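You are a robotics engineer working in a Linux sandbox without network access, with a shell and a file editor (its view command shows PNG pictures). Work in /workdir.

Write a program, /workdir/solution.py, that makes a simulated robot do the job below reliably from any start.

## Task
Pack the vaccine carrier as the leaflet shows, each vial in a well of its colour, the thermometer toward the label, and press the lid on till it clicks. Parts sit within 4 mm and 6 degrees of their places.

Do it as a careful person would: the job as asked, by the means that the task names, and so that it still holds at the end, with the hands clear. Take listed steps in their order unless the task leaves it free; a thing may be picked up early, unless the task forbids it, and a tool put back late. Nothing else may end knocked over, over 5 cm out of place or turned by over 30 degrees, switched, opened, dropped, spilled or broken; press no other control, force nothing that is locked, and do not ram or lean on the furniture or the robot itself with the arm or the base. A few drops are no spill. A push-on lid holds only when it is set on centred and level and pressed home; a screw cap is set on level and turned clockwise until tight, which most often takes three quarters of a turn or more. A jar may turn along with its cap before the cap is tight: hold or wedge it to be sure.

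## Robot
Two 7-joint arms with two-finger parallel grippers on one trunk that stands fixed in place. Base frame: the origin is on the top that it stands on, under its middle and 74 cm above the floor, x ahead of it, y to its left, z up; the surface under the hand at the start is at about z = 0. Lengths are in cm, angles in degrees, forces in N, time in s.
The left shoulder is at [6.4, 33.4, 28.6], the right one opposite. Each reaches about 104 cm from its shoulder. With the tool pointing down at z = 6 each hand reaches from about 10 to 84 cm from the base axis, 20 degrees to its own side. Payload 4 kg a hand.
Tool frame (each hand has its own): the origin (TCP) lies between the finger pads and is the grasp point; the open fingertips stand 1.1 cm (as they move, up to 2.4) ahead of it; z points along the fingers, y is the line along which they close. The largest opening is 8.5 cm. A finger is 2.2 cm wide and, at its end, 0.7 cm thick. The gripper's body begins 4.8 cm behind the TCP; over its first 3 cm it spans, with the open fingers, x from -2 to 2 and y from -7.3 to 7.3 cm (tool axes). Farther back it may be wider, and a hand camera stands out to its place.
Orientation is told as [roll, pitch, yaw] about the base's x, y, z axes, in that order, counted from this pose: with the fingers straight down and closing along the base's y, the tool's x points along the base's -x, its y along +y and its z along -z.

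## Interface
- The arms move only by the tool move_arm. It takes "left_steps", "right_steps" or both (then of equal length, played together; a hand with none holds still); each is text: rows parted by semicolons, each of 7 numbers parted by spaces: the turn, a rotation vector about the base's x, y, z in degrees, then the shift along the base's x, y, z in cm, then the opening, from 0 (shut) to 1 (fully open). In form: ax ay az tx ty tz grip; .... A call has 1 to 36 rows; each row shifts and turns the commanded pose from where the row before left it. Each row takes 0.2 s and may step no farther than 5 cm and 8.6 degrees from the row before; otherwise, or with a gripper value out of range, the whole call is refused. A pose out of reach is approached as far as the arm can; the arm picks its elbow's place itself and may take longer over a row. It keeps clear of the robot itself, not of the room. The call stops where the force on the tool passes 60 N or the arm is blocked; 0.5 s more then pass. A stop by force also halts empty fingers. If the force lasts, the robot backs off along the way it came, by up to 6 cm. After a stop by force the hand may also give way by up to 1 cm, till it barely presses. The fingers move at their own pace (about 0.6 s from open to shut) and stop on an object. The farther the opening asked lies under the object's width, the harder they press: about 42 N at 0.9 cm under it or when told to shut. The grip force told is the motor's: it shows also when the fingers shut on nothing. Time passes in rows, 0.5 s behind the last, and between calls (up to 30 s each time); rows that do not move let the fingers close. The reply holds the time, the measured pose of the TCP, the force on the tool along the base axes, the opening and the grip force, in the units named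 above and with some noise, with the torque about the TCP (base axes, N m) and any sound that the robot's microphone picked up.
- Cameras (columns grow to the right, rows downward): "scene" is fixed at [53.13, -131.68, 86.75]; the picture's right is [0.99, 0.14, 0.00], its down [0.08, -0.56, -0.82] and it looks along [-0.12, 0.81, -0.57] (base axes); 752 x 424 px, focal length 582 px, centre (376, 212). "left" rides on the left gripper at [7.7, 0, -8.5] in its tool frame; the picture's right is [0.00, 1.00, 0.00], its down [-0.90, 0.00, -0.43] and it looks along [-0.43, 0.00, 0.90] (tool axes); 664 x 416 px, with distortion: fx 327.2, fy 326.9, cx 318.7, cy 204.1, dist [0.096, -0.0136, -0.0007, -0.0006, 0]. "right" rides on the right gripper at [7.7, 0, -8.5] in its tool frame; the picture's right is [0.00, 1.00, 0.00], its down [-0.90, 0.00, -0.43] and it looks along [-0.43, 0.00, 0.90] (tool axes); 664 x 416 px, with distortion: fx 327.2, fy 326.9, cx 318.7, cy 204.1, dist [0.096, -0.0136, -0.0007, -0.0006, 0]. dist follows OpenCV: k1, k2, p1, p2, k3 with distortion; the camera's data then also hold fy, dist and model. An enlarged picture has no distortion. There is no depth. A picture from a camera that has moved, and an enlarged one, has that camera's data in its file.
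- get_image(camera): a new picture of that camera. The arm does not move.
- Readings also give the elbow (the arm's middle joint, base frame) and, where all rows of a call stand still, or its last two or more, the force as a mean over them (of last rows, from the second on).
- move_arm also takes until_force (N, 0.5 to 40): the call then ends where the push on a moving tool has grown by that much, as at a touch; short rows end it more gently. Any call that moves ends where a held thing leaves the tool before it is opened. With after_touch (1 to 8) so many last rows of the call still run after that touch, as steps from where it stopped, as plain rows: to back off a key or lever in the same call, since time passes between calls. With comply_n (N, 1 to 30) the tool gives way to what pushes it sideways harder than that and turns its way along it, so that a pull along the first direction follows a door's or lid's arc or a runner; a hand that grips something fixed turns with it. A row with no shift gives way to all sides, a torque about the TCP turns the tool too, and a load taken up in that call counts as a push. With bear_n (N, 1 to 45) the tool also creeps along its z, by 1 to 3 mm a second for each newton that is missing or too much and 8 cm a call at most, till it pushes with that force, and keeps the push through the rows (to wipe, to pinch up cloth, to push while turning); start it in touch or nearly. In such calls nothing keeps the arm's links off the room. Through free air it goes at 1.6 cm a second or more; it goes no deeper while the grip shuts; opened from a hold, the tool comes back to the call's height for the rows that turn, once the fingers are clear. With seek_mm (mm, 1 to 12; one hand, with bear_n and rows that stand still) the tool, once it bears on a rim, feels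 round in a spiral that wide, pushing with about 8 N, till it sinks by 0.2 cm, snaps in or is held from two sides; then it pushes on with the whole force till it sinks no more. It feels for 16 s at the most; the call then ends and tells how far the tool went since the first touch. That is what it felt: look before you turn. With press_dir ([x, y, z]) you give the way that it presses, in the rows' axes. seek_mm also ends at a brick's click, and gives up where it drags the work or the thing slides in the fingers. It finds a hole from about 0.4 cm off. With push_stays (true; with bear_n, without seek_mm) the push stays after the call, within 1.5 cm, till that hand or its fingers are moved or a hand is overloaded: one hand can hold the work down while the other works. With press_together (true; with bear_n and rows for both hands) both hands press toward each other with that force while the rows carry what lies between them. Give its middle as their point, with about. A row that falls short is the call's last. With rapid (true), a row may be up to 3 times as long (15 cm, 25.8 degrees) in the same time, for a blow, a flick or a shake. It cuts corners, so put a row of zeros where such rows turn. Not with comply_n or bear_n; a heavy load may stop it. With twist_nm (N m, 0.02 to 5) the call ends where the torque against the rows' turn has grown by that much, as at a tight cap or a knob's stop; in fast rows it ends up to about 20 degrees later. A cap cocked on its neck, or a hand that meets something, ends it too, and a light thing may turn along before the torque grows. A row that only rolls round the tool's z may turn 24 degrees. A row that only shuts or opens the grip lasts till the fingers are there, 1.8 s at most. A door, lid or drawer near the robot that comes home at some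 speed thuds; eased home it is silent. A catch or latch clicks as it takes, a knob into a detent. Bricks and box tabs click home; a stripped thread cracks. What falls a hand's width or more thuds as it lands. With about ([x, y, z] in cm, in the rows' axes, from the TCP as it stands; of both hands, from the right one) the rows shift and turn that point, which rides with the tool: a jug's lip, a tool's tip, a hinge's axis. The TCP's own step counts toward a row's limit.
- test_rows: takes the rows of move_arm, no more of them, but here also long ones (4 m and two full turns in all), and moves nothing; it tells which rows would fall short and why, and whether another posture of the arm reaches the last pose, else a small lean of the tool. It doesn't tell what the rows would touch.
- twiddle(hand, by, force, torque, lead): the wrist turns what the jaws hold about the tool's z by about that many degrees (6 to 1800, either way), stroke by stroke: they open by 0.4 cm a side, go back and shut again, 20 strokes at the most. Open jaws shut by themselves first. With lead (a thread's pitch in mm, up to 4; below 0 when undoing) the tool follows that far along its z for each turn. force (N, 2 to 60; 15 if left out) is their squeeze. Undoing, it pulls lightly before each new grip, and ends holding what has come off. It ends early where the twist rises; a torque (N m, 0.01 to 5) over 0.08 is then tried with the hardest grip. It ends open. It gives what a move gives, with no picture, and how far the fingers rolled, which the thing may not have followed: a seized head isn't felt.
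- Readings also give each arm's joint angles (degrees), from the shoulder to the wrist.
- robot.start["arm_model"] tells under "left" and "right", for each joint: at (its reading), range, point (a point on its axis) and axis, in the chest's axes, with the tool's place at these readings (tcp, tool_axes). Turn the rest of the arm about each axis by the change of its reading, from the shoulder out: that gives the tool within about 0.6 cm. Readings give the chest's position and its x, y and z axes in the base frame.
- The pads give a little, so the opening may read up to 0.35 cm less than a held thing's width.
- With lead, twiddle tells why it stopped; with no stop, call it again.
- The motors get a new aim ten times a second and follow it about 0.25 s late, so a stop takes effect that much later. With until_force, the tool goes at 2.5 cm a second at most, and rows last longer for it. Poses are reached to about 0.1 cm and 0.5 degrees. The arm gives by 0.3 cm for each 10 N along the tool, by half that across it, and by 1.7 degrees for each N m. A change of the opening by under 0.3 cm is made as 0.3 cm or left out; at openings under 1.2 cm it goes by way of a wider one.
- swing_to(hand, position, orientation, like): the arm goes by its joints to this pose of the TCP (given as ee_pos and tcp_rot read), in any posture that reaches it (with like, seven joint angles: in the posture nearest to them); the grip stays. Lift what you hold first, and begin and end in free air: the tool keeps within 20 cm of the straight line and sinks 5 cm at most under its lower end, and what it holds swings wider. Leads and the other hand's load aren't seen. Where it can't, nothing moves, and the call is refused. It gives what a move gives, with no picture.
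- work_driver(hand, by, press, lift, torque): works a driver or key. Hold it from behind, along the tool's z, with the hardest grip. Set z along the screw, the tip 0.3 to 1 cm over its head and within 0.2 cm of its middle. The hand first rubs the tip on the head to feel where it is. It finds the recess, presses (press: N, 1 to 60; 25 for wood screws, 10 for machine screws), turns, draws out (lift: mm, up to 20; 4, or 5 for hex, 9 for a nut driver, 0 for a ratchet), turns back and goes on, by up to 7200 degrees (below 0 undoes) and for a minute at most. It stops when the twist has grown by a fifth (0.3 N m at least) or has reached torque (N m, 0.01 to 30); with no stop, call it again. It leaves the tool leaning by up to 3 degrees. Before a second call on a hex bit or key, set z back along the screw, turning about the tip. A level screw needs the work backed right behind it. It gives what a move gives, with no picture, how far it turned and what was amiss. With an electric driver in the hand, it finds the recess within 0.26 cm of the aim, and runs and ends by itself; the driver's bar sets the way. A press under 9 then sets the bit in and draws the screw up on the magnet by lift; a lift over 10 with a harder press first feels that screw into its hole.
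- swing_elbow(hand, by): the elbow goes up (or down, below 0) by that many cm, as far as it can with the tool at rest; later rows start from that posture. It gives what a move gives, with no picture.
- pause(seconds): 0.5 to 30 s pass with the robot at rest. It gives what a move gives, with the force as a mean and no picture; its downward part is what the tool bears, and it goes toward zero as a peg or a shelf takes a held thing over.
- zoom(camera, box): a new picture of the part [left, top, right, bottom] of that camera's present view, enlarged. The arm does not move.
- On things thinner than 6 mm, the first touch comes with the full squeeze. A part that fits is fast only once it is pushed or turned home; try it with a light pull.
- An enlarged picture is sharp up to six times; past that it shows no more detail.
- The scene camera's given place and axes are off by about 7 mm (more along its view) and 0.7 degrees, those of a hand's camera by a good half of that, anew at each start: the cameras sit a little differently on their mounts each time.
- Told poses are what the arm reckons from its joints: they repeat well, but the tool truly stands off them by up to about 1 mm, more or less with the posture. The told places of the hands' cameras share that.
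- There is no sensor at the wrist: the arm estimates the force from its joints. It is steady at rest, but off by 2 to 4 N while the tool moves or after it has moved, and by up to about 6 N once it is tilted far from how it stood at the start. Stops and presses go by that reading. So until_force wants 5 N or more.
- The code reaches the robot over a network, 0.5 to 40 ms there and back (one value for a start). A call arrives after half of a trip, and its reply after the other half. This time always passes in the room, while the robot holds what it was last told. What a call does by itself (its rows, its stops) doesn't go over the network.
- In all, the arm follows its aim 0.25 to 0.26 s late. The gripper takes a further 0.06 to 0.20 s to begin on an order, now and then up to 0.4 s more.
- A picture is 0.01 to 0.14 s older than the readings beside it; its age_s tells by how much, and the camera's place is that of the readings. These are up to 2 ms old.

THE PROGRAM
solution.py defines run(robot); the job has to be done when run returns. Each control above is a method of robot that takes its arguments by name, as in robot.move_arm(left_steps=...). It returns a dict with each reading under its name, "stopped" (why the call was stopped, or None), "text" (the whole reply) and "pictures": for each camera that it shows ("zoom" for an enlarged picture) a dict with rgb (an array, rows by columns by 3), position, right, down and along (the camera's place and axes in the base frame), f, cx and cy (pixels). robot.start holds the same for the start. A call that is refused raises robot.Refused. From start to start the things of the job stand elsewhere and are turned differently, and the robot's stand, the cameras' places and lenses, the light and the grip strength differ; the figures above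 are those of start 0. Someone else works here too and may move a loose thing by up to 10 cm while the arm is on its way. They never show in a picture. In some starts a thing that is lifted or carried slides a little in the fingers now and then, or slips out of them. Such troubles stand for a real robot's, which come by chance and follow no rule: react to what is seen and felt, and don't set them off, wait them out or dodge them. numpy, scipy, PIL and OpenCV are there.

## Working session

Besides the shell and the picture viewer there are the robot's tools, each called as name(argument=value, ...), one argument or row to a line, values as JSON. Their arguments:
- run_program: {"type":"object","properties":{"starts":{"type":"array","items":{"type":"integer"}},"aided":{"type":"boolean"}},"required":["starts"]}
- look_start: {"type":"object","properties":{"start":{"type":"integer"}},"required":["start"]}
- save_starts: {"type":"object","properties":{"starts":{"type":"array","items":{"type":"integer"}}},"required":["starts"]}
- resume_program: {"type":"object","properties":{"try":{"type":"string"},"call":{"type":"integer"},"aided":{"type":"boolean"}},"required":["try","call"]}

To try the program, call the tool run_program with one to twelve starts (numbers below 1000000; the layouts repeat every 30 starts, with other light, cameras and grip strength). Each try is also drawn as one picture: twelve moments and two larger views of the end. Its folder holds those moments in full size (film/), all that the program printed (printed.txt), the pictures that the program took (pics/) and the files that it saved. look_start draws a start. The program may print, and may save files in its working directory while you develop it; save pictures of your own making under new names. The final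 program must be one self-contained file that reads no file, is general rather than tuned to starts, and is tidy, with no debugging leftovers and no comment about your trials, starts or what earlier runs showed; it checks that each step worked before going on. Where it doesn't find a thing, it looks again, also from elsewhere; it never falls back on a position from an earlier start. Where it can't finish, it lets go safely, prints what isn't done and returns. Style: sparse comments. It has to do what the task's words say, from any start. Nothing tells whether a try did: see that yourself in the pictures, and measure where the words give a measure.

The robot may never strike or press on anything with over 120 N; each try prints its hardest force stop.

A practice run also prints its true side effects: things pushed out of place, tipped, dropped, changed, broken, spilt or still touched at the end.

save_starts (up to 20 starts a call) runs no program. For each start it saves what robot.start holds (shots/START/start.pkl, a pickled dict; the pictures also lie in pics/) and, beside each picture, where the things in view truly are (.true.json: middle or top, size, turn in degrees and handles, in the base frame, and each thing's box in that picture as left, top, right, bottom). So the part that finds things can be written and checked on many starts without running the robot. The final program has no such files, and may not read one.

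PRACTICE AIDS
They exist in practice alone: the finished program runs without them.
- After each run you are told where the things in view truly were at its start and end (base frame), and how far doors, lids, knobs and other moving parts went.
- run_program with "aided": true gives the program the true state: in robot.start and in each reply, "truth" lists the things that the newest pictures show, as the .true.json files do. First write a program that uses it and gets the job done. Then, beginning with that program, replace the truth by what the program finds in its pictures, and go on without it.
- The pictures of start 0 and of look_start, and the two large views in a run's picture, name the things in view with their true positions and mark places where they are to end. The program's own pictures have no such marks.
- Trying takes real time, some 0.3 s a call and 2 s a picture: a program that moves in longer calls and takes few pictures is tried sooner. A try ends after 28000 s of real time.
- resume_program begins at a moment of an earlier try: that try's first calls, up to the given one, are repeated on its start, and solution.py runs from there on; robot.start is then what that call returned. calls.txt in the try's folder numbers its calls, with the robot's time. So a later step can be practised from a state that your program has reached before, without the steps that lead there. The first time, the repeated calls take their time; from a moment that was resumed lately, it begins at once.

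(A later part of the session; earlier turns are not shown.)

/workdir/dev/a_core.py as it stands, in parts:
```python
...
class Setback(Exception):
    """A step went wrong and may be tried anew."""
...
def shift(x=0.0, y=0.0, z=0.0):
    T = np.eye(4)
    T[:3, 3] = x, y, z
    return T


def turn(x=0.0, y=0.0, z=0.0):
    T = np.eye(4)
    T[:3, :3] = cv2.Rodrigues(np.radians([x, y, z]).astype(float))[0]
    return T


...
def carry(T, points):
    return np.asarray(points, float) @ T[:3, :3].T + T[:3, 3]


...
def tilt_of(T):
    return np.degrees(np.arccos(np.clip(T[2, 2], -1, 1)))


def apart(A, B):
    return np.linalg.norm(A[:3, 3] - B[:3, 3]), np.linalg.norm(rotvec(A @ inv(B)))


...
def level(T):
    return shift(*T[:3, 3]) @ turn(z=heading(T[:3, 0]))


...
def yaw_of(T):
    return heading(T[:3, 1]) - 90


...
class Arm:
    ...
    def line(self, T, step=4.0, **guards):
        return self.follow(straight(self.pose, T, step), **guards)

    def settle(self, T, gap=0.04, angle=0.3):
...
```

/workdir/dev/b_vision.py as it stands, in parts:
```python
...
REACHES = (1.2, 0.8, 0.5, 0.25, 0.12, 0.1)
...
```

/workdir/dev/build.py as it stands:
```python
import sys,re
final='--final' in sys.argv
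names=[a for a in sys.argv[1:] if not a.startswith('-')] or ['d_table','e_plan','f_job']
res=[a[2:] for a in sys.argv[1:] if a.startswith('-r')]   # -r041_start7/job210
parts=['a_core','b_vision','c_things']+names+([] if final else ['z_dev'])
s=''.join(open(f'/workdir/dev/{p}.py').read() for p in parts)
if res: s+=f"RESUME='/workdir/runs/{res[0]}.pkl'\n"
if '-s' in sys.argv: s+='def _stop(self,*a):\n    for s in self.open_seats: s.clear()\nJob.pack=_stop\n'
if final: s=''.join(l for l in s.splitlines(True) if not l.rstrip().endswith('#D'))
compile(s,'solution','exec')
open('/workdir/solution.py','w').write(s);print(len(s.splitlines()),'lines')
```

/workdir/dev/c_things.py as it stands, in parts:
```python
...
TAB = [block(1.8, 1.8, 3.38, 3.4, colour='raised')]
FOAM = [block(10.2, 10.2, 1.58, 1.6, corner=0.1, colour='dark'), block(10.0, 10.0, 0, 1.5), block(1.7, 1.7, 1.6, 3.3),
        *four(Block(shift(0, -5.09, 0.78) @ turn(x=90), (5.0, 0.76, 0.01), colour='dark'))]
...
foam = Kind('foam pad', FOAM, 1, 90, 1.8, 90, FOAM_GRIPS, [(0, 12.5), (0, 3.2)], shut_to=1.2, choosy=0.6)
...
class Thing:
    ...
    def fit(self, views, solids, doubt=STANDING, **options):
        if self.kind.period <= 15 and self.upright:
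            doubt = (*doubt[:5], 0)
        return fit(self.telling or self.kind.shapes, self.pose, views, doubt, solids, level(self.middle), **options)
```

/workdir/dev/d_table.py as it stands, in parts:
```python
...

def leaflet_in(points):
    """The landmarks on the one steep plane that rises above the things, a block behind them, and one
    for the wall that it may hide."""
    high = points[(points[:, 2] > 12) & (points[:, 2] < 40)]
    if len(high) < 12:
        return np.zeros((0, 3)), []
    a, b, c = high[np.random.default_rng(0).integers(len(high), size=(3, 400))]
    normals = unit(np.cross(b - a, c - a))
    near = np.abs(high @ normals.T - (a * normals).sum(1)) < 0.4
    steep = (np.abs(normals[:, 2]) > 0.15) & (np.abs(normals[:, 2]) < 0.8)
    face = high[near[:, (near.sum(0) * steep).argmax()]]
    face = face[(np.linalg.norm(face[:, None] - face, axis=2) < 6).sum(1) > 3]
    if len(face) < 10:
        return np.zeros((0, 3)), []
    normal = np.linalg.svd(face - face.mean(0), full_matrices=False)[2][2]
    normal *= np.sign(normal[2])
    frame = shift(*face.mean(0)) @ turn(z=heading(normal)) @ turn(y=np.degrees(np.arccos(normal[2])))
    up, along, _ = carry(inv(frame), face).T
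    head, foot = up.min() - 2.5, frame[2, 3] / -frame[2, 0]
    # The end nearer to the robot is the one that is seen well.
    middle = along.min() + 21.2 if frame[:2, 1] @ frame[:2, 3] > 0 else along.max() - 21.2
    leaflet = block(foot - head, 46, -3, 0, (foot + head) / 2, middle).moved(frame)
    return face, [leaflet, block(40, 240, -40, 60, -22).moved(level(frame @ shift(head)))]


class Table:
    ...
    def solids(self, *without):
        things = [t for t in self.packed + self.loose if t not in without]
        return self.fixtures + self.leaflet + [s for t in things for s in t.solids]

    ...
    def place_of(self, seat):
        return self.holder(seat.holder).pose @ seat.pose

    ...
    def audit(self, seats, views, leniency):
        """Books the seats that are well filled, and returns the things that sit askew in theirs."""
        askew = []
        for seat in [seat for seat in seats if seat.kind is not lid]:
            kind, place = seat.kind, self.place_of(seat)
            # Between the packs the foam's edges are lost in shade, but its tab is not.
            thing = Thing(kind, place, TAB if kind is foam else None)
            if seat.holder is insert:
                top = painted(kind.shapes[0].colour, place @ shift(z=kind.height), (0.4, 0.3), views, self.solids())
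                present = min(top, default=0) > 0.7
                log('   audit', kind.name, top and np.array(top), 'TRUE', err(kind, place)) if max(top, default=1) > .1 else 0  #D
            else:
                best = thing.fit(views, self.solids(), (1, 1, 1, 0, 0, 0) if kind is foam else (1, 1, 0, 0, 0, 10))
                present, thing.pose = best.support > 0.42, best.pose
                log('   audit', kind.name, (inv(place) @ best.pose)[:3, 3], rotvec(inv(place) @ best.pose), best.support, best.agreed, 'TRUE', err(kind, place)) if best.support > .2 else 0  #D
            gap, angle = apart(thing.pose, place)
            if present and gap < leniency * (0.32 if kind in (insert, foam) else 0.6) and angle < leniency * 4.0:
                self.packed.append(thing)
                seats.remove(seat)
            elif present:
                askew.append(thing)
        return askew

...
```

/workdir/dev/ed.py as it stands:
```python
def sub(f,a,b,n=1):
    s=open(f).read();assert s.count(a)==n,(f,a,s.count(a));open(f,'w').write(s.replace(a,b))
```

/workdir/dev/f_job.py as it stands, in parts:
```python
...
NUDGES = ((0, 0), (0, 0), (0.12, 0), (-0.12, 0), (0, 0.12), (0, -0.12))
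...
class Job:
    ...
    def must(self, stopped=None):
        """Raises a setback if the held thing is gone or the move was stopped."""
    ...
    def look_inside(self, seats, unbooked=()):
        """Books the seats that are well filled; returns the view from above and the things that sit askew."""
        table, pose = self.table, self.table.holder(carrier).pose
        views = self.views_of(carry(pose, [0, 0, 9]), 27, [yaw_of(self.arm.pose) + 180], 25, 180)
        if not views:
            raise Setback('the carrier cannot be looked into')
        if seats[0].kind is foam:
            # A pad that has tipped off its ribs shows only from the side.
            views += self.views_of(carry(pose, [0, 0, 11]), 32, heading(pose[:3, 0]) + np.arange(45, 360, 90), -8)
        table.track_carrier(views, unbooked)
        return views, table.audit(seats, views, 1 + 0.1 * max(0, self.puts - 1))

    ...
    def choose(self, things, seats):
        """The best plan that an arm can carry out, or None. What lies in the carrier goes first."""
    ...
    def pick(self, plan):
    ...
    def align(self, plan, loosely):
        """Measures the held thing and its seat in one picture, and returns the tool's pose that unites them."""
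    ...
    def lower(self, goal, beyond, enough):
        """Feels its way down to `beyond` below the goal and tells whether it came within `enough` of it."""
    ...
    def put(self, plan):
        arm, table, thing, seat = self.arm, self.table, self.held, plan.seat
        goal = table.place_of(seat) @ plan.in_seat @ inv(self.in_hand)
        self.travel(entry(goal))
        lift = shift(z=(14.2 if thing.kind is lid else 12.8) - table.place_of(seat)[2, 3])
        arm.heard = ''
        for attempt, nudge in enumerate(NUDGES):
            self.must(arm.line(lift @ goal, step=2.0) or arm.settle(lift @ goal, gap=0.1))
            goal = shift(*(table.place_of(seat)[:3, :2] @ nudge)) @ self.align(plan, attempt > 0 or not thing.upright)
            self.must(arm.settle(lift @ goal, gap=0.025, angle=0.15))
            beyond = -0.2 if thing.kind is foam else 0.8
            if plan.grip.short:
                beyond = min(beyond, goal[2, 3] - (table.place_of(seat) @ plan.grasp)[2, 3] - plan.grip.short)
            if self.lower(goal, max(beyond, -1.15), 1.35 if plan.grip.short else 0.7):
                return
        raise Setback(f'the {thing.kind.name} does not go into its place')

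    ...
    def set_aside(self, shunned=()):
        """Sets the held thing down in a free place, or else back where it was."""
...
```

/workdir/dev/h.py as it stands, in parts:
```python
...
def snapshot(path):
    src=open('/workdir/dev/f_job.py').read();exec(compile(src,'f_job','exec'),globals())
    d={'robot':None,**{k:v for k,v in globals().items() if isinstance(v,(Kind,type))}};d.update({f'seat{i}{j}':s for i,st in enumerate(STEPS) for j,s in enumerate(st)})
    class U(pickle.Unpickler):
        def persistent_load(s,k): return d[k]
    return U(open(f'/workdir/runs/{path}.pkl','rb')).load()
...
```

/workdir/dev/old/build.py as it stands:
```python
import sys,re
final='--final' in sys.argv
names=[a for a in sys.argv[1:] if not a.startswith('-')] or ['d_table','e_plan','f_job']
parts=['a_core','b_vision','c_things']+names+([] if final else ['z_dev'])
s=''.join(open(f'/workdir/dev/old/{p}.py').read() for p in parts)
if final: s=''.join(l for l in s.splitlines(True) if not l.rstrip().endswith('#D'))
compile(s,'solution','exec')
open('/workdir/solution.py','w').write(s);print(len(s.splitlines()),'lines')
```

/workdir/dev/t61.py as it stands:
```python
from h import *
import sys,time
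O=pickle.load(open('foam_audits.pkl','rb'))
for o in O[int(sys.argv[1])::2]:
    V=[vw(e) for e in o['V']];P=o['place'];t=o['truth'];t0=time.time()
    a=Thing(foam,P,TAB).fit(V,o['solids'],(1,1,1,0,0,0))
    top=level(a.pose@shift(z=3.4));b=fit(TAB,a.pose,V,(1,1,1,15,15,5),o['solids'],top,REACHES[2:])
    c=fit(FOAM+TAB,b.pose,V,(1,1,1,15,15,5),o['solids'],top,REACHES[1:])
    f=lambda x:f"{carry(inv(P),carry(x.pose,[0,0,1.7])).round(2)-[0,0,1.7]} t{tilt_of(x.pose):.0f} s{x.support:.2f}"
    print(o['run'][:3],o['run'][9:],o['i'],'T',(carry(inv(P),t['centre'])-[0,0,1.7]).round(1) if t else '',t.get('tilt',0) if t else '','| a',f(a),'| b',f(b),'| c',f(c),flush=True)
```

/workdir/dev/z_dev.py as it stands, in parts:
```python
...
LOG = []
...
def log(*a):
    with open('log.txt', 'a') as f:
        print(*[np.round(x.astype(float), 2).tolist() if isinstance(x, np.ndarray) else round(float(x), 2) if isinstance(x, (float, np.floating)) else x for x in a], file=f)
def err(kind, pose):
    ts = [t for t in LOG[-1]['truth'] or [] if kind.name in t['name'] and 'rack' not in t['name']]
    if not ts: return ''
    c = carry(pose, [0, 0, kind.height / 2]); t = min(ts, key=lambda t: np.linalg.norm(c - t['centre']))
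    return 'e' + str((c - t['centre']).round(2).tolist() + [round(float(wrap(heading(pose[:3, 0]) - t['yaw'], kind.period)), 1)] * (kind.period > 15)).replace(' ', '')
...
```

```bash
cd /workdir/dev; cat o1.txt o2.txt | grep -E "c \[.*\] t([3-9]|[1-9][0-9]) " | cut -c1-220; cat e_plan.py
```

```text
# ---------------------------------------------------------------- planning

CRUISE = 24.0
FINGER_ROOM = 1.6
SNUG = -0.25                # the hand's model is a little larger than the hand


@dataclass(eq=False)
class Plan:
    merit: float
    arm: Arm
    thing: Thing
    grip: Grip
    grasp: np.ndarray
    opening: float
    seat: Seat = None
    in_seat: np.ndarray = None


def backed(T, distance):
    """The pose moved as nearly upward as the plane between the fingers allows."""
    return shift(*distance * unit([0, 0, 1] - T[2, 1] * T[:3, 1])) @ T


def entry(T):
    """Where the hand begins its way down to this pose: straight above it, unless it leans far."""
    return at_height(T @ shift(z=-15 * (tilt_of(T @ DOWN) > 28)), CRUISE)


def ease(table, arms, T, opening, obstacles, least):
    """For each arm that can come down to this pose, how comfortably it does so."""
    hand = carry(T, hand_points(opening))
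    slack = {arm: min(arm.slack(T), arm.slack(entry(T))) for arm in arms}
    if max(slack.values()) < 2 or hand[:, 2].min() < 0.1:
        return {}
    room = 2.5
    for pose in (T, backed(T, 3), backed(T, 6), *straight(backed(T, 6), entry(T), 9)):
        room = clearance(carry(pose, hand_points(opening)), obstacles, room)
        if room < least:
            return {}
    merit = -2.0 / (room - least + 0.3) + 0.3 * clearance(hand, table.leaflet, 5.0) - 0.25 * table.overreach(hand)
    return {arm: merit + 0.08 * min(s, 18) for arm, s in slack.items() if s >= 2}


def pickings(table, arms, thing, T, span):
    """Arm, opening and merit for taking the thing at this pose; the fingers open less in a tight spot."""
    obstacles = table.solids(thing) + (table.racks + table.wall) * (not thing.upright)
    for room, least, cost in ((FINGER_ROOM, 0.0, 0), (0.8, SNUG, 6)):
        eases = ease(table, arms, T, span + room, obstacles, least)
        if eases:
            return [(arm, span + room, merit - cost - 3.0 * arm.failures_at(T) + 3.0 * (arm.side == 'right'))
                    for arm, merit in eases.items()]
    return []


def plans(table, arms, things, seats):
    """The ways to bring one of the things to one of the seats, best first. A plan without a seat
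    only stands a thing up or takes it out of a tight spot, so that it can be gripped anew."""
    ways = []
    for kind in dict.fromkeys(thing.kind for thing in things):
        for rank, grip in enumerate(kind.grips):
            grasps, puts = {facing: kind.grasp(grip, facing) for facing in range(0, 360, kind.facing)}, []
            fitting = [seat for seat in seats if seat.kind is kind and not grip.width]
            for seat, (facing, G) in itertools.product(fitting, grasps.items()):
                put = shift(z=grip.short) @ table.place_of(seat) @ G
                puts += [(seat, facing, arm, 0.5 * (merit - grip.short) - kind.choosy * rank)
                         for arm, merit in ease(table, arms, put, kind.width, table.solids(*things), SNUG).items()]
            for thing, (facing, G) in itertools.product([t for t in things if t.kind is kind], grasps.items()):
                if abs((thing.pose @ G)[2, 1]) > (0.8 if kind is ice_pack else 0.35 if kind.period > 15 else 0.14):
                    continue
                for arm, opening, merit in pickings(table, arms, thing, thing.pose @ G, kind.span(grip)):
                    ways += [Plan(merit + more, arm, thing, grip, G, opening, seat, turn(z=final - facing))
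                             for seat, final, by, more in puts if by is arm and (final - facing) % kind.period == 0]
                    if not thing.regripped:
                        ways.append(Plan(merit - 5.0 - 0.1 * rank - 12 * grip.makeshift, arm, thing, grip, G, opening))
    return sorted(ways, key=lambda plan: -plan.merit)


def resting_places(table, arm, thing, in_hand, shunned=()):
    """Poses on the table, away from the shunned things and the roomiest first, at which the held thing can be
    set down: upright if the grip allows it, else lying so that the next grip will."""
    solids = table.solids() + table.racks + table.wall

    def toward_mast(point):
        return 0.1 * max(0, arm.sign * heading(point - arm.shoulder) - 65)

    def roominess(pose):
        skin = carry(pose, thing.kind.skin)
        room = clearance(skin, solids, 10.0)
        away = sum(min(spread(pose, other.middle), 35) for other in shunned)
        return 0.4 * room + 0.3 * away - 0.3 * table.overreach(skin) - toward_mast(pose[:3, 3]) if room > 1 else -np.inf

    def comfort(pose):
        T = pose @ inv(in_hand)
        merit = ease(table, [arm], T, round(arm.width + 1, 1), solids, 0.0).get(arm, -np.inf)
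        return merit + roominess(pose) - toward_mast(carry(entry(T), [0, 0, -WRIST])) - 6 * arm.failures_at(T)

    def promising(laid):
        return laid.upright or any(not plan.grip.makeshift for plan in plans(table, [arm], [laid], []))

    grid = (table.holder(carrier).pose @ shift(x, y) for x, y in itertools.product(range(-48, 49, 3), repeat=2))
    spots = [T for T in grid if not table.overreach(T[None, :3, 3], 0.0) and clearance(T[None, :3, 3], solids) > 2]
    spots = sorted(spots, key=lambda spot: -roominess(spot))[:40 if thing.upright else 160:2]
    places = [spot @ turn(z=a) for spot in spots for a in range(0, 360, 30)]
    rest = inv(level(thing.middle)) @ thing.pose
    rest = shift(z=-carry(rest, thing.kind.skin)[:, 2].min()) @ rest
    for poses in [places + [thing.pose]] if thing.upright else [places, [place @ rest for place in places]]:
        for merit, pose in sorted(zip(map(comfort, poses), poses), key=lambda pair: -pair[0]):
            if merit > -np.inf and promising(Thing(thing.kind, pose)):
                yield pose


def way(table, arm, A, B, points):
    """The path from A to B that best keeps the points, given in the tool's frame, clear; None if none does."""
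    obstacles = table.solids()

    def strain(path):
        room = min(clearance(carry(T, points), obstacles, 2.5) for T in path)
        return (np.inf if room < least else 2.5 - room + 0.4 * max(0, 2 - min(arm.slack(T) for T in path))
                + 0.3 * max(table.overreach(carry(T, points)) for T in path))

    def options():
        direct = arm.route(A, B)
        yield direct
        yield from (arm.route(A, B, turning) for turning in ((0.5, 1), (0, 0.5)))
        middle, aside = direct[len(direct) // 2], unit(np.cross(B[:3, 3] - A[:3, 3], [0, 0, 1]))
        for up, out in ((0, 12), (0, -12), (14, 0), (14, 12), (14, -12)):
            via = shift(*(out * aside + [0, 0, up])) @ middle
            yield arm.route(A, via) + arm.route(via, B)
        for hub in (carry(thing.pose, [0, 0, 30]) for thing in table.packed[:1]):
            first, second = (shift(*(hub - T[:3, 3])) @ T for T in (A, B))
            yield arm.route(A, first) + arm.route(first, second) + arm.route(second, B)

    least = min(0.5, *(clearance(carry(T, points), obstacles) - 0.3 for T in (A, B)))
    unavoidable, tried = strain([A, B]), []
    for path in options():
        tried.append((strain(path) + 0.1 * len(tried), path))
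        if tried[-1][0] < unavoidable + 0.1 * len(tried) + 0.1:
            break
    cost, path = min(tried, key=lambda option: option[0])
    log('   way', len(tried), unavoidable, [round(float(t[0]), 1) for t in tried]) if cost > 1.2 else 0  #D
    return path if cost < unavoidable + 4 else None


def vantage(table, arm, point, distance, bearing, lean, leeway):
    """A pose from which the hand's camera looks at the point, from near this bearing, or None."""
    for offset in sorted(range(-leeway, leeway + 1, 15), key=abs):
        T = shift(*point) @ tool(bearing + 180 + offset, lean) @ shift(*-carry(arm.lens, [0, 0, distance]))
        hand = carry(T, hand_points(FULL_OPENING))
        off_the_wall = clearance(hand, table.wall) > 0 or not table.overreach(hand)
        if arm.slack(T) > 4 and clearance(hand, table.solids()) > 3 and off_the_wall:
            return T
    return None


# ---------------------------------------------------------------- a toppled ice pack
# It is too wide for the fingers, so it is dragged to a free place and tipped up onto its foot.

FOOTPRINT = block(9.5, 10.5, 0.5, 2.3, corner=0.5).skin()


def lying(thing):
    """The level frame on the table under the pack, with x pointing from its cap to its foot."""
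    return shift(*thing.middle[:2, 3]) @ turn(z=heading(-thing.pose[:3, 2]))


@lru_cache
def raising(facing):
    """The poses, in that frame, that come up to the pack, tip it up and leave it. One open finger
    hooks the cap end while the other presses the foot end down, and the pack rolls on its round edge."""
    def hand(angle, lag, depth, lead):
        radius, span = 0.53, FULL_OPENING * turn(y=lag)[:3, 0]
        hook = [radius - 1.0 - span[0], 0, 2.8 + span[2] - radius]
        axis = shift(5.0 - radius + radius * np.radians(angle) + lead, 0, radius - depth) @ turn(y=angle)
        return (shift(*carry(axis, hook)) @ turn(y=min(angle - lag, 58)) @ shift(FULL_OPENING / 2)
                @ tool(facing) @ shift(z=-tip_depth(FULL_OPENING)))

    rows, *columns = np.transpose([
        (0, 0, 3, 0, 0), (2, 0, 3, 0.9, 0.27), (5, 0, 12.2, 0.9, 0.27), (7, 7, 12.2, 0.9, 0.77),
        (15, 40, 12.2, 0.9, 0.77), (21, 62, 12.2, 0.35, 0.4), (29, 94, 12.2, 0.3, 0.4)])
    tipping = [hand(*(np.interp(row, rows, column) for column in columns)) for row in range(30)]
    leaving = [shift(x, 0, z) @ tipping[-1] for x, z in ((0, 0.7), (0.4, 1.6), (1.5, 3), (2.5, 6), (3, 10), (3, 14))]
    return [hand(0, 3, -0.2, lead) for lead in (-1.0, -0.7, -0.35, 0)], tipping, leaving


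def raiser(arms, place, obstacles, margin):
    """The arm and the facing with which a pack that lies here can be tipped up, or None."""
    for arm, facing in itertools.product(arms, (90, -90)):
        coming, tipping, leaving = raising(facing)
        poses = [place @ T for T in (leaving[-1], *tipping[::-4], coming[0], shift(z=8) @ coming[0], entry(coming[0]))]
        if (all(arm.slack(T) > 3 + 4 * margin for T in poses)
                and clearance(carry(place @ shift(4), FOOTPRINT), obstacles, 3) > 0.2 + margin
                and all(clearance(carry(T, hand_points(FULL_OPENING)), obstacles, 3) > 0.2 + margin for T in poses)):
            return arm, facing
    return None


def drags(table, here, obstacles):
    """Yields, easiest first, the places to which a pack that lies here can be dragged: each with
    the room around it, and a function that returns the way there."""
    cell, ticks = 0.5, np.arange(-96, 97)
    floor = carry(here, np.stack([*np.meshgrid(cell * ticks, cell * ticks, indexing='ij'), np.ones((193, 193))], -1))
    free = np.min([b.distance(floor) for b in obstacles if not b.hole], axis=0) > 0
    field = cell * (distance_transform_edt(free) - distance_transform_edt(~free) + 0.5 - free)
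    outside = (floor[..., :2] @ table.fence[:, :2].T + table.fence[:, 2]).max(-1) > 5
    rims = [np.round(carry(turn(z=15 * k), FOOTPRINT)[:, :2] / cell).astype(int).T + 96 for k in range(24)]
    moves = [(3 * i, 3 * j, 0) for i in (-1, 0, 1) for j in (-1, 0, 1) if i or j] + [(0, 0, 1), (0, 0, -1)]

    @lru_cache(None)
    def room(i, j, k):
        if max(abs(i), abs(j)) > 78 or outside[i + 96, j + 96]:
            return -np.inf
        return field[rims[k][0] + i, rims[k][1] + j].min()

    def place(i, j, k):
        return here @ shift(cell * i, cell * j) @ turn(z=15 * k)

    def trace(node):
        return [] if node is None else trace(came_from[node]) + [place(*node)]

    queue, came_from = [(0.0, (0, 0, 0), None)], {}
    while queue:
        cost, node, before = heapq.heappop(queue)
        if node not in came_from:
            came_from[node] = before
            yield place(*node), room(*node), partial(trace, node)
            for i, j, k in moves:
                after = node[0] + i, node[1] + j, (node[2] + k) % 24
                if after not in came_from and room(*after) >= min(0, room(*node)):
                    effort = (np.hypot(i, j) + 2 * abs(k)) * (1 + 4 * np.exp(-room(*after)))
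                    heapq.heappush(queue, (cost + effort, after, node))


def dragger(arms, places, height, obstacles):
    """The arm, its pose relative to the pack, and the first stretch of these places that it can drag it through.
    The open fingertips press on the pack's diagonal, far enough apart to turn it."""
    def free(arm, G, place):
        return all(arm.slack(T) > 3 and clearance(carry(T, hand_points(FULL_OPENING)), obstacles, 1) > 0.3
                   for T in (place @ G, shift(z=8) @ place @ G, entry(place @ G)))

    strokes = []
    for lean, arm, facing in itertools.product((0, 15, -15, 28, -28), arms, range(45, 360, 90)):
        tips = shift(z=height + 1.1 * abs(np.sin(np.radians(lean)))) @ tool(facing, lean)
        G = tips @ shift(z=-tip_depth(FULL_OPENING))
        stretch = list(itertools.takewhile(partial(free, arm, G), places))
        strokes.append((arm, G, stretch))
        if len(stretch) == len(places):
            break
    return max(strokes, key=lambda stroke: len(stroke[2]))


def drag_for(table, arms, thing, obstacles, flat):
    """A stroke toward where the pack can be tipped up, or, if it rests on something, into the open."""
    here = lying(thing)
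    height = thing.middle[2, 3] + 1.4 / max(abs(thing.pose[2, 1]), 0.5)
    beneath = [] if flat else [b for b in obstacles if b.distance(carry(here, FOOTPRINT)).min() < 0]

    def serves(place, margin):
        return raiser(arms, place, obstacles, margin) if flat else clearance(carry(place, FOOTPRINT), beneath) > margin

    for margin in (1.2, 0.3):
        goals = (trace for place, room, trace in drags(table, here, [b for b in obstacles if b not in beneath])
                 if room > margin and serves(place, margin))
        for trace in itertools.islice(goals, 0, 200, 20):
            arm, hold, places = dragger(arms, trace(), height, obstacles)
            if len(places) > 1:
                return arm, hold, places
    return None
```

```bash
cd /workdir/dev; head -3 o1.txt | cut -c1-250; wc -l o1.txt o2.txt a.txt b.txt; cat a.txt b.txt | awk '{n=split($0,p,"| c"); print}' | grep -E " t([3-9]|[1-9][0-9]) s[0-9.]+$" | cut -c1-220
```

```text
0 14s wall 6.9 | 27 | 27 | vacc:r l-19 a0 r1.0 s23 t6.0 w20 | dilu:r l-38 a0 r1.1 s3 t6.0 w15 STAGE[13. -7.] | -19 | foam:r l-33 a0 r4.4 s18 t6.0 w28
1 12s wall 4.9 | 27 | 27 | -19
2 16s wall 9.1 | 27 | 27 | -19 | 19
  15 o1.txt
  15 o2.txt
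   8 a.txt
   6 b.txt
  44 total
```

```bash
cd /workdir/dev; (python3 t61.py 0 > o1.txt &  python3 t61.py 1 > o2.txt; wait); cat o1.txt o2.txt | grep -E " t([3-9]|[1-9][0-9]) s[0-9.]+$" | cut -c1-220; echo; cat o1.txt o2.txt | awk '{print $NF}' | sort | awk '{a[NR]=$1} END{for(i=1;i<=NR;i+=8) printf a[i]" "}'
```

```text
046 34 79 T [-0.7 -0.1 -0.1] 8 | a [-0.45 -0.04 -0.12] t0 s0.72 | b [-0.71  0.08 -0.01] t11 s0.78 | c [-0.71  0.02 -0.01] t7 s0.69
046 34 111 T [ 1.7 -0.1 -1.2] 160 | a [-0.37 -0.01  0.82] t0 s0.11 | b [-0.4   0.    0.82] t1 s0.11 | c [0.07 0.25 0.72] t10 s0.25
046 34 148 T [ 1.4  0.  -1.3] 160 | a [-0.34 -1.48  1.16] t0 s0.09 | b [-0.29 -1.49  1.18] t2 s0.10 | c [ 0.12 -1.49  1.87] t9 s0.17
046 34 186 T [ 1.5 -0.1 -1.4] 159 | a [-0.73 -0.55  0.39] t0 s0.11 | b [-0.85 -0.55  0.32] t4 s0.10 | c [-0.31 -0.36  0.58] t9 s0.25
046 34 223 T [ 1.5 -0.  -1.3] 159 | a [-0.28  0.53  1.08] t0 s0.13 | b [-0.54  0.31  0.68] t0 s0.09 | c [-0.22  0.04 -0.02] t19 s0.32
046 34 260 T [ 1.5 -0.1 -1.4] 159 | a [-0.65 -0.02  0.53] t0 s0.10 | b [-0.35 -0.06  0.94] t3 s0.10 | c [-0.25  0.1   0.63] t10 s0.21
046 34 297 T [ 1.5 -0.1 -1.4] 159 | a [-0.4  -1.12  0.93] t0 s0.09 | b [-0.18 -0.94  1.18] t5 s0.11 | c [-0.37 -0.37  0.55] t10 s0.25
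046 36 107 T [ 0.3  0.1 -0. ] 0 | a [ 0.06  0.05 -0.01] t0 s0.85 | b [ 0.23  0.03 -0.04] t6 s0.77 | c [0.21 0.04 0.38] t4 s0.49
050 73 87 T   | a [ 0.09  0.1  -1.84] t0 s0.16 | b [ 0.03  0.4  -1.9 ] t8 s0.21 | c [ 0.2   0.53 -1.65] t11 s0.15
051 101 67 T   | a [-0.41  0.38 -0.07] t0 s0.80 | b [-0.34  0.37 -0.09] t3 s0.78 | c [-0.45  0.53  0.15] t4 s0.83
051 108 89 T   | a [-0.07  0.19 -0.04] t0 s0.83 | b [ 0.09  0.29 -0.07] t7 s0.72 | c [0.06 0.21 0.5 ] t4 s0.48
054 111 74 T   | a [-0.3  -0.28 -1.14] t0 s0.22 | b [ 0.26  0.07 -1.12] t19 s0.26 | c [ 0.29  0.04 -1.25] t23 s0.12
054 111 101 T   | a [ 0.04 -0.53 -0.14] t0 s0.70 | b [-0.1  -0.57 -0.17] t5 s0.72 | c [ 0.   -0.73 -0.06] t6 s0.72
054 112 109 T   | a [-0.55  0.03  0.28] t0 s0.42 | b [-0.33 -0.11  0.37] t10 s0.65 | c [-0.15 -0.21  0.86] t34 s0.42
054 112 134 T   | a [-0.4  -0.    0.08] t0 s0.70 | b [-0.74 -0.08  0.22] t15 s0.84 | c [-0.61  0.    0.32] t9 s0.69
054 112 164 T   | a [-0.35  0.04  0.2 ] t0 s0.58 | b [-1.11 -0.02  0.26] t25 s0.77 | c [-0.91  0.04  0.33] t21 s0.77
056 111 56 T [-0.6 -0.   0.1] 14 | a [-0.2  -0.02  0.04] t0 s0.63 | b [-0.63  0.21  0.2 ] t17 s0.75 | c [-0.65 -0.04  0.07] t14 s0.70
056 111 87 T [-0.9 -0.   0.2] 20 | a [-0.38  0.    0.21] t0 s0.54 | b [-1.    0.13  0.25] t21 s0.80 | c [-0.92 -0.05  0.24] t21 s0.78
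056 111 117 T [-1.  -0.   0.2] 20 | a [-0.44 -0.02  0.17] t0 s0.52 | b [-0.99 -0.    0.21] t21 s0.87 | c [-0.88 -0.03  0.31] t21 s0.75
056 111 147 T [-1.   0.   0.2] 20 | a [-0.44 -0.02  0.19] t0 s0.51 | b [-1.02 -0.02  0.21] t22 s0.86 | c [-0.88 -0.02  0.31] t21 s0.73
046 32 78 T [-0.2  0.  -0. ] 0 | a [-0.06  0.01  0.05] t0 s0.73 | b [ 0.02 -0.08  0.07] t4 s0.79 | c [0.11 0.04 0.38] t3 s0.48
046 32 131 T [-0.   0.2 -0. ] 0 | a [ 0.03  0.05 -0.07] t0 s0.77 | b [-0.04 -0.21  0.11] t10 s0.76 | c [-0.07 -0.14  0.45] t3 s0.36
046 34 92 T [-0.7 -0.1 -0.1] 8 | a [-0.4  -0.03 -0.02] t0 s0.72 | b [-0.69 -0.03 -0.12] t11 s0.75 | c [-0.7  -0.01  0.  ] t7 s0.71
046 34 167 T [ 1.5 -0.1 -1.3] 160 | a [-0.6   0.56  0.66] t0 s0.11 | b [-0.57  0.49  0.69] t2 s0.11 | c [-0.23  0.1   0.01] t18 s0.32
046 34 205 T [ 1.5 -0.  -1.3] 159 | a [ 0.16 -0.56  1.9 ] t0 s0.12 | b [ 0.07 -0.91  1.89] t4 s0.09 | c [ 0.2  -0.43  1.78] t8 s0.21
046 34 241 T [ 1.5 -0.  -1.3] 159 | a [-0.83 -1.09  0.17] t0 s0.11 | b [-0.98 -1.08  0.02] t3 s0.11 | c [-0.27 -0.24  0.29] t9 s0.23
046 34 279 T [ 1.5 -0.1 -1.4] 159 | a [-0.8  -0.15  0.29] t0 s0.10 | b [-0.8  -0.14  0.27] t1 s0.10 | c [-0.27 -0.36  0.53] t11 s0.22
050 79 101 T   | a [-0.11 -0.31  0.06] t0 s0.74 | b [ 0.01 -0.38  0.06] t4 s0.76 | c [-0.07 -0.53  0.1 ] t4 s0.46
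051 101 80 T   | a [-0.34  0.35  0.03] t0 s0.78 | b [-0.56  0.51 -0.07] t9 s0.80 | c [-0.48  0.48  0.13] t4 s0.81
051 110 72 T   | a [-0.   -0.01 -0.02] t0 s0.84 | b [ 0.21 -0.    0.1 ] t7 s0.78 | c [0.16 0.01 0.46] t4 s0.50
054 111 88 T   | a [ 0.01 -0.53 -0.28] t0 s0.83 | b [-0.18 -0.66 -0.17] t9 s0.90 | c [-0.05 -0.76 -0.17] t6 s0.70
054 112 96 T   | a [-0.61  0.08  0.42] t0 s0.47 | b [-0.34 -0.11  0.53] t13 s0.58 | c [-0.15 -0.34  0.99] t35 s0.63
054 112 121 T   | a [-0.36 -0.03  0.07] t0 s0.68 | b [-0.38 -0.2   0.08] t7 s0.75 | c [-0.59 -0.05  0.21] t10 s0.70
054 112 149 T   | a [-0.3   0.04  0.3 ] t0 s0.56 | b [-1.07 -0.07  0.24] t24 s0.81 | c [-0.91  0.03  0.32] t21 s0.75
054 112 179 T   | a [-0.5   0.04  0.05] t0 s0.56 | b [-1.06 -0.04  0.19] t24 s0.79 | c [-0.92  0.04  0.32] t21 s0.77
056 111 41 T [-1.  -0.   0.2] 20 | a [-0.44  0.    0.21] t0 s0.52 | b [-1.01  0.01  0.19] t22 s0.77 | c [-0.88 -0.01  0.31] t20 s0.77
056 111 72 T [-0.9  0.1  0.1] 20 | a [-0.16  0.1   0.27] t0 s0.59 | b [-0.9   0.16  0.17] t22 s0.85 | c [-0.78  0.12  0.29] t20 s0.70
056 111 102 T [-1.   0.   0.2] 20 | a [-0.45  0.    0.22] t0 s0.49 | b [-0.99 -0.02  0.23] t21 s0.84 | c [-0.88 -0.01  0.33] t21 s0.75
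056 111 132 T [-1.  -0.   0.2] 20 | a [-0.44 -0.02  0.1 ] t0 s0.56 | b [-1.02 -0.03  0.21] t23 s0.86 | c [-0.89 -0.03  0.31] t21 s0.78

s0.12 s0.25 s0.47 s0.54 s0.61 s0.63 s0.66 s0.67 s0.69 s0.71 s0.74 s0.77 s0.79 s0.84 
```

```bash
cd /workdir/dev; cat t56.py; cat t59.py; grep -n "def yaw_of" -A6 a_core.py; grep -n "def tool" -A6 a_core.py; grep -E "TRUTH|CYCLE|#" ../runs/056_start111/log.txt | head -30
```

```text
from h import *
import sys
L=load(sys.argv[1]);ims=[]
for i in map(int,sys.argv[2:]):
    im=cv2.imdecode(L[i]['png'],1)[...,::-1].copy();im=(255*(im/255.)**.6).astype(np.uint8);cv2.putText(im,f"{i} {L[i]['tag']}",(5,20),0,.7,(0,0,255),2);ims.append(im)
while len(ims)%2: ims.append(ims[0]*0)
cv2.imwrite('/tmp/v.png',np.vstack([np.hstack(ims[k:k+2]) for k in range(0,len(ims),2)]))
from h import *
import glob,re,sys
# true foam pose in the tool's level frame: at the grip, at the align picture, and after release (relative to the carrier)
def tr(e,n): return next((t for t in e['truth'] or [] if n in t['name']),None)
for d in sorted(sum((glob.glob(f'/workdir/runs/{p}_*') for p in sys.argv[1:]),[])):
    run=d.split('/')[-1]
    if not os.path.exists(d+'/log.pkl'): continue
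    txt=open(d+'/log.txt').read();L=None
    for seg in [t for t in txt.split('== plan ') if t.startswith('foam')]:
        g=lambda p:re.findall(p,seg)
        if not g(r'in hand.* e\[') or not g('audit foam') or not g('gripped_pose'): continue
        L=L or load(run);i=int(g(r'#(\d+) align')[-1]);j=int(g(r'#(\d+) gripped_pose')[0]);s=int(g(r'#(\d+) sight')[-1])
        out=[]
        for k in(j,i):
            e=L[k];F=shift(*e['pose'][:3,3])@turn(z=yaw_of(e['pose']));t=tr(e,'foam')
            out.append(f"{carry(inv(F),t['centre']).round(2)} t{t.get('tilt',0)} s{t['size'][:2]}" if t else '-')
        f=tr(L[i+1],'foam');c=tr(L[i+1],'vaccine carrier')
        R=turn(z=-yaw_of(L[i]['pose']))
        eh=eval(g(r'in hand.* e(\[.*\])')[-1])[:3];es=eval(g(r'sight.* e(\[.*\])')[-1])[:3]
        print(run[:3],run[9:],g(r'lean (\S+)')[0],'|'.join(out),'sight err',carry(turn(z=-yaw_of(L[s]['pose'])),es).round(2),'H err',carry(R,eh).round(2),'end',carry(R,np.subtract(f['centre'],c['centre'])-[0,0,6.5]).round(2),f.get('tilt',0))
94:def yaw_of(T):
95-    return heading(T[:3, 1]) - 90
96-
97-
98-# ---------------------------------------------------------------- solids
99-
100-@dataclass(eq=False)
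89:def tool(yaw, lean=0.0):
90-    """Fingers down; a positive lean tips the wrist away from the camera's side."""
91-    return turn(z=yaw) @ turn(y=lean) @ DOWN
92-
93-
94-def yaw_of(T):
95-    return heading(T[:3, 1]) - 90
CYCLE 1.2 () 0.6
  #0 sight cpu 0.78 call 463 [86.0, 13.0, 46.0]
  #1 sight cpu 0.85 call 465 [83.0, 19.0, 43.0]
  #2 gripped_pose cpu 0.93 call 471 [81.0, 24.0, 42.0]
  #3 truth_of cpu 1.1 call 473 [85.0, 13.0, 45.0]
TRUTH lifted [-0.03, 0.6, 9.1] 4 [18.4, 22.6] 1.36 5.6
  #4 truth_of cpu 1.17 call 479 [86.0, 16.0, 45.0]
TRUTH pose 2.0 18 [1.8, 0.08, 8.3] 3 [17.6, 21.8] 1.36 5.9
  #5 truth_of cpu 1.23 call 484 [85.0, 18.0, 45.0]
TRUTH pose 1.5 15.5 [1.5, -0.02, 5.9] 3 [15.2, 19.4] 1.36 6.4
  #6 truth_of cpu 1.29 call 489 [83.0, 21.0, 44.0]
TRUTH pose 1.5 12.8 [1.3, 0.08, 3.1] 3 [12.5, 16.6] 1.36 6.6
  #7 truth_of cpu 1.35 call 491 [82.0, 19.0, 44.0]
TRUTH pose 0 12.8 [-0.1, 0.0, 3.1] 3 [12.4, 16.6] 1.36 6.4
  #8 truth_of cpu 1.41 call 496 [81.0, 22.0, 43.0]
TRUTH before [0.0, 0.1, 0.6] 3 [9.9, 14.1] 1.36 6.3
  #9 truth_of cpu 1.47 call 500 [85.0, 14.0, 45.0]
TRUTH after [-0.2, 0.0, 0.0] 0 [9.7, 13.1] 3.2 0.0
  #10 views_from cpu 1.54 call 502 [87.0, 22.0, 43.0]
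  #11 views_from cpu 1.6 call 504 [81.0, -24.0, 44.0]
  #12 views_from cpu 1.66 call 506 [128.0, -28.0, 86.0]
  #13 views_from cpu 1.72 call 508 [170.0, -46.0, 85.0]
  #14 views_from cpu 1.79 call 510 [170.0, -34.0, 72.0]
CYCLE 1.5 () 0.6
  #15 sight cpu 3.27 call 515 [87.0, 13.0, 47.0]
  #16 sight cpu 3.34 call 517 [82.0, 20.0, 44.0]
  #17 gripped_pose cpu 3.42 call 525 [80.0, 23.0, 42.0]
  #18 truth_of cpu 3.63 call 527 [85.0, 13.0, 45.0]
TRUTH lifted [-0.1, 0.0, 9.4] 0 [19.0, 22.5] 1.52 2.8
  #19 truth_of cpu 3.7 call 531 [86.0, 17.0, 46.0]
```

```bash
cd /workdir/dev; python3 t56.py 056_start111 4 5 6 7
```

```text
(no output)
```

View /tmp/v.png

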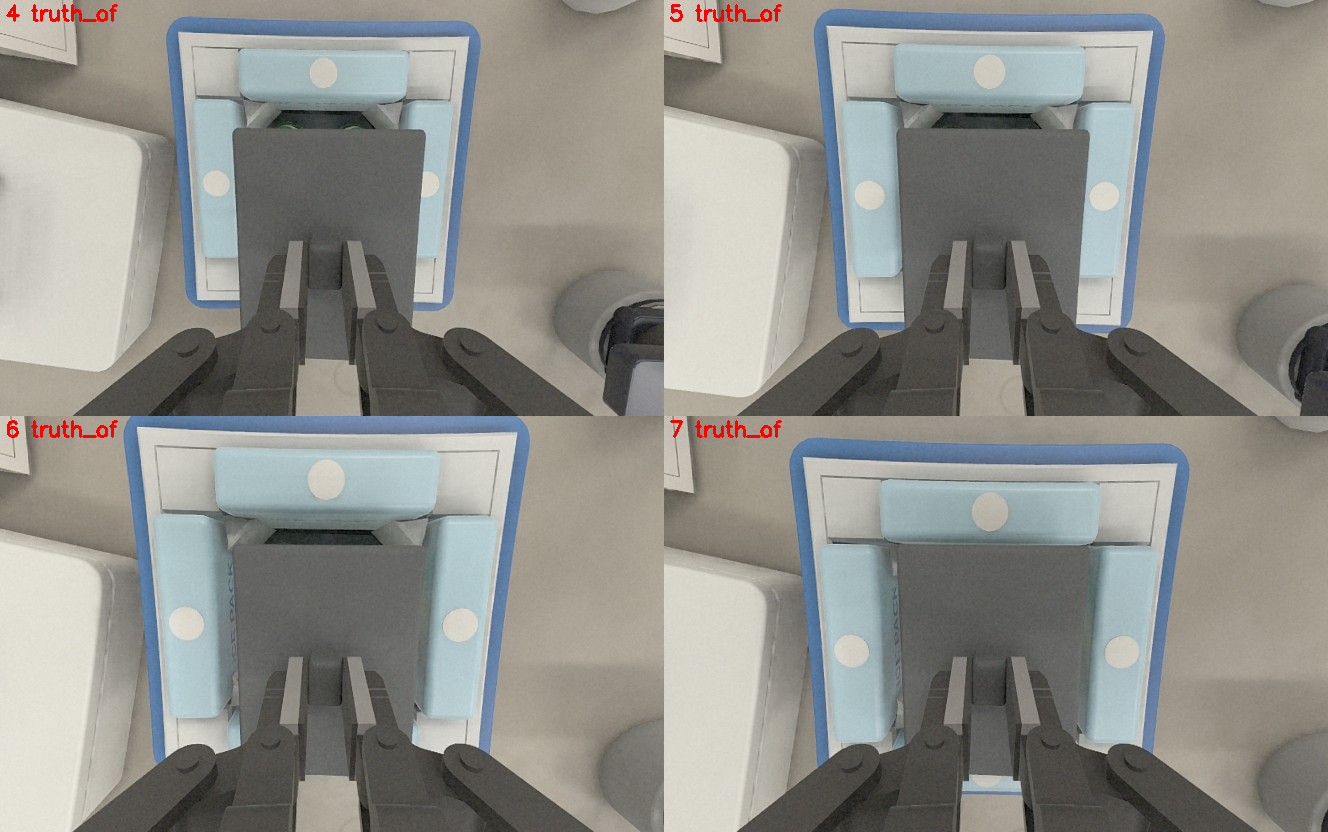

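```bash
cd /workdir/dev; mkdir -p bak5; cp a_core.py b_vision.py c_things.py d_table.py e_plan.py f_job.py z_dev.py bak5/; cat > /tmp/e.py <<'E'
from ed import sub
sub('d_table.py','''def leaflet_in(points):''','''def tipped(pad, views, solids):
    """The foam pad as it lies if it has slid off the carrier's posts, else None."""
    doubt, top = (1, 1, 1, 15, 15, 5), level(pad.pose @ shift(z=foam.height))
    tab = fit(TAB, pad.pose, views, doubt, solids, top, REACHES[2:])
    best = fit(FOAM + TAB, tab.pose, views, doubt, solids, top, REACHES[1:])
    log('   tipped?', tilt_of(best.pose), best.support, err(foam, best.pose))  #D
    return Thing(foam, best.pose, FOAM + TAB) if best.support > 0.4 and tilt_of(best.pose) > 5 else None


def leaflet_in(points):''')
sub('d_table.py','''            gap, angle = apart(thing.pose, place)
''','''                if present and kind is foam:
                    thing = tipped(thing, views, self.solids()) or thing
            gap, angle = apart(thing.pose, place)
''')
sub('f_job.py','''        arm.heard = ''
        for attempt, nudge in enumerate(NUDGES):
            self.must(arm.line(lift @ goal, step=2.0) or arm.settle(lift @ goal, gap=0.1))
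            goal = shift(*(table.place_of(seat)[:3, :2] @ nudge)) @ self.align(plan, attempt > 0 or not thing.upright)
            self.must(arm.settle(lift @ goal, gap=0.025, angle=0.15))
            beyond = -0.2 if thing.kind is foam else 0.8
            if plan.grip.short:
                beyond = min(beyond, goal[2, 3] - (table.place_of(seat) @ plan.grasp)[2, 3] - plan.grip.short)
            if self.lower(goal, max(beyond, -1.15), 1.35 if plan.grip.short else 0.7):
                return
''','''        # The dark foam's edges show only where they stand out against the ice packs.
        lookout = shift(*carry(turn(z=yaw_of(goal)), [-2, 0, 4.5])) @ lift if thing.kind is foam else lift
        arm.heard = ''
        for attempt, nudge in enumerate(NUDGES):
            self.must(arm.line(lookout @ goal, step=2.0) or arm.settle(lookout @ goal, gap=0.1))
            goal = shift(*(table.place_of(seat)[:3, :2] @ nudge)) @ self.align(plan, attempt > 0 or not thing.upright)
            self.must(arm.settle(lift @ goal, gap=0.025, angle=0.15))
            beyond, enough = (-0.5, 1.0) if thing.kind is foam else (0.8, 0.7)
            if plan.grip.short:
                planned = (table.place_of(seat) @ plan.grasp)[2, 3] + plan.grip.short
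                beyond, enough = np.clip(goal[2, 3] - planned, -1.15, beyond), 1.35
            if self.lower(goal, beyond, enough):
                return
''')
sub('f_job.py','tipped off its ribs','tipped off its posts')
E
python3 /tmp/e.py 2>&1 || PYTHONPATH=. python3 /tmp/e.py; grep -n "def settle" -A22 a_core.py; grep -n "def line" -A10 a_core.py;  grep -n "def follow" -A22 a_core.py
```

```text
Traceback (most recent call last):
  File "/tmp/e.py", line 1, in <module>
    from ed import sub
ModuleNotFoundError: No module named 'ed'
343:    def settle(self, T, gap=0.04, angle=0.3):
344-        for _ in range(3):
345-            off = apart(self.pose, T)
346-            if off[0] < gap and off[1] < angle:
347-                break
348-            stopped = self.line(T)
349-            if stopped:
350-                return stopped
351-        return None
352-
353-    def set_fingers(self, opening):
354-        self.opening = float(np.clip(opening, 0, FULL_OPENING))
355-        stopped = self.follow([self.pose] * 2)
356-        self.dropped = False
357-        return stopped
358-
359-    def swing(self, T):
360-        """Goes by the joints to a pose whose tool lies in the arm's plane, and ends with the elbow up."""
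361-        bearing, lift, elbow, bend, roll = self.posture(T)
362-        like = np.array([self.sign * bearing, lift, 0, elbow, 0, bend, self.sign * (roll - 180)])
363-        angles = Rotation.from_matrix((T @ DOWN)[:3, :3]).as_euler('xyz', degrees=True)
364-        return self.note(self.robot.swing_to(hand=self.side, position=T[:3, 3].tolist(),
365-                                             orientation=angles.tolist(), like=like.tolist()))
340:    def line(self, T, step=4.0, **guards):
341-        return self.follow(straight(self.pose, T, step), **guards)
342-
343-    def settle(self, T, gap=0.04, angle=0.3):
344-        for _ in range(3):
345-            off = apart(self.pose, T)
346-            if off[0] < gap and off[1] < angle:
347-                break
348-            stopped = self.line(T)
349-            if stopped:
350-                return stopped
327:    def follow(self, path, **guards):
328-        for first in range(0, len(path), 30):
329-            part = path[first:first + 30]
330-            part = straight(self.pose, part[0], 4.8, 8.4) + part[1:]
331-            stopped = self.play(part[:36], self.pose, **guards)
332-            if stopped:
333-                return stopped
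334-            gap, angle = apart(self.pose, part[-1])
335-            if gap > 1.5 or angle > 5:
336-                log('   short', gap, angle, self.pose[:3, 3], part[-1][:3, 3], self.joints.round(), np.round(self.posture(part[-1]) or 0))  #D
337-                return 'fell short'
338-        return None
339-
340-    def line(self, T, step=4.0, **guards):
341-        return self.follow(straight(self.pose, T, step), **guards)
342-
343-    def settle(self, T, gap=0.04, angle=0.3):
344-        for _ in range(3):
345-            off = apart(self.pose, T)
346-            if off[0] < gap and off[1] < angle:
347-                break
348-            stopped = self.line(T)
349-            if stopped:
```

```bash
cd /workdir/dev; cat > t_foam2.py <<'E'

def foam_truth(job):
    for e in LOG[::-1][:5][::-1]:
        f = next((t for t in e['truth'] or [] if 'foam' in t['name']), None); c = next((t for t in e['truth'] or [] if t['name'] == 'vaccine carrier'), None)
        if f and c:
            return log('TRUTH', carry(turn(z=-job.put_yaw), np.subtract(f['centre'], c['centre']) - [0, 0, 6.5]), f.get('tilt', 0))
_pack = Job.pack
_put = Job.put
def put(self, plan):
    _put(self, plan); self.put_yaw = yaw_of(self.arm.pose)
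Job.put = put
ROUNDS = [2]
def pack2(self, plan, seats):
    if plan.thing.kind is not foam: return _pack(self, plan, seats)
    try: _pack(self, plan, seats)
    finally:
        if hasattr(self, 'put_yaw'): foam_truth(self)
    if ROUNDS[0]:
        ROUNDS[0] -= 1; tb = self.table
        th = tb.packed.pop(); tb.loose.append(th); seats.append(plan.seat); self.puts = 0
        p = self.choose([th], seats); self.pick(p); self.set_aside()
        raise Setback('cycle')
Job.pack = pack2
E
python3 build.py d_table e_plan f_job t_foam2
```

```text
1917 lines
```

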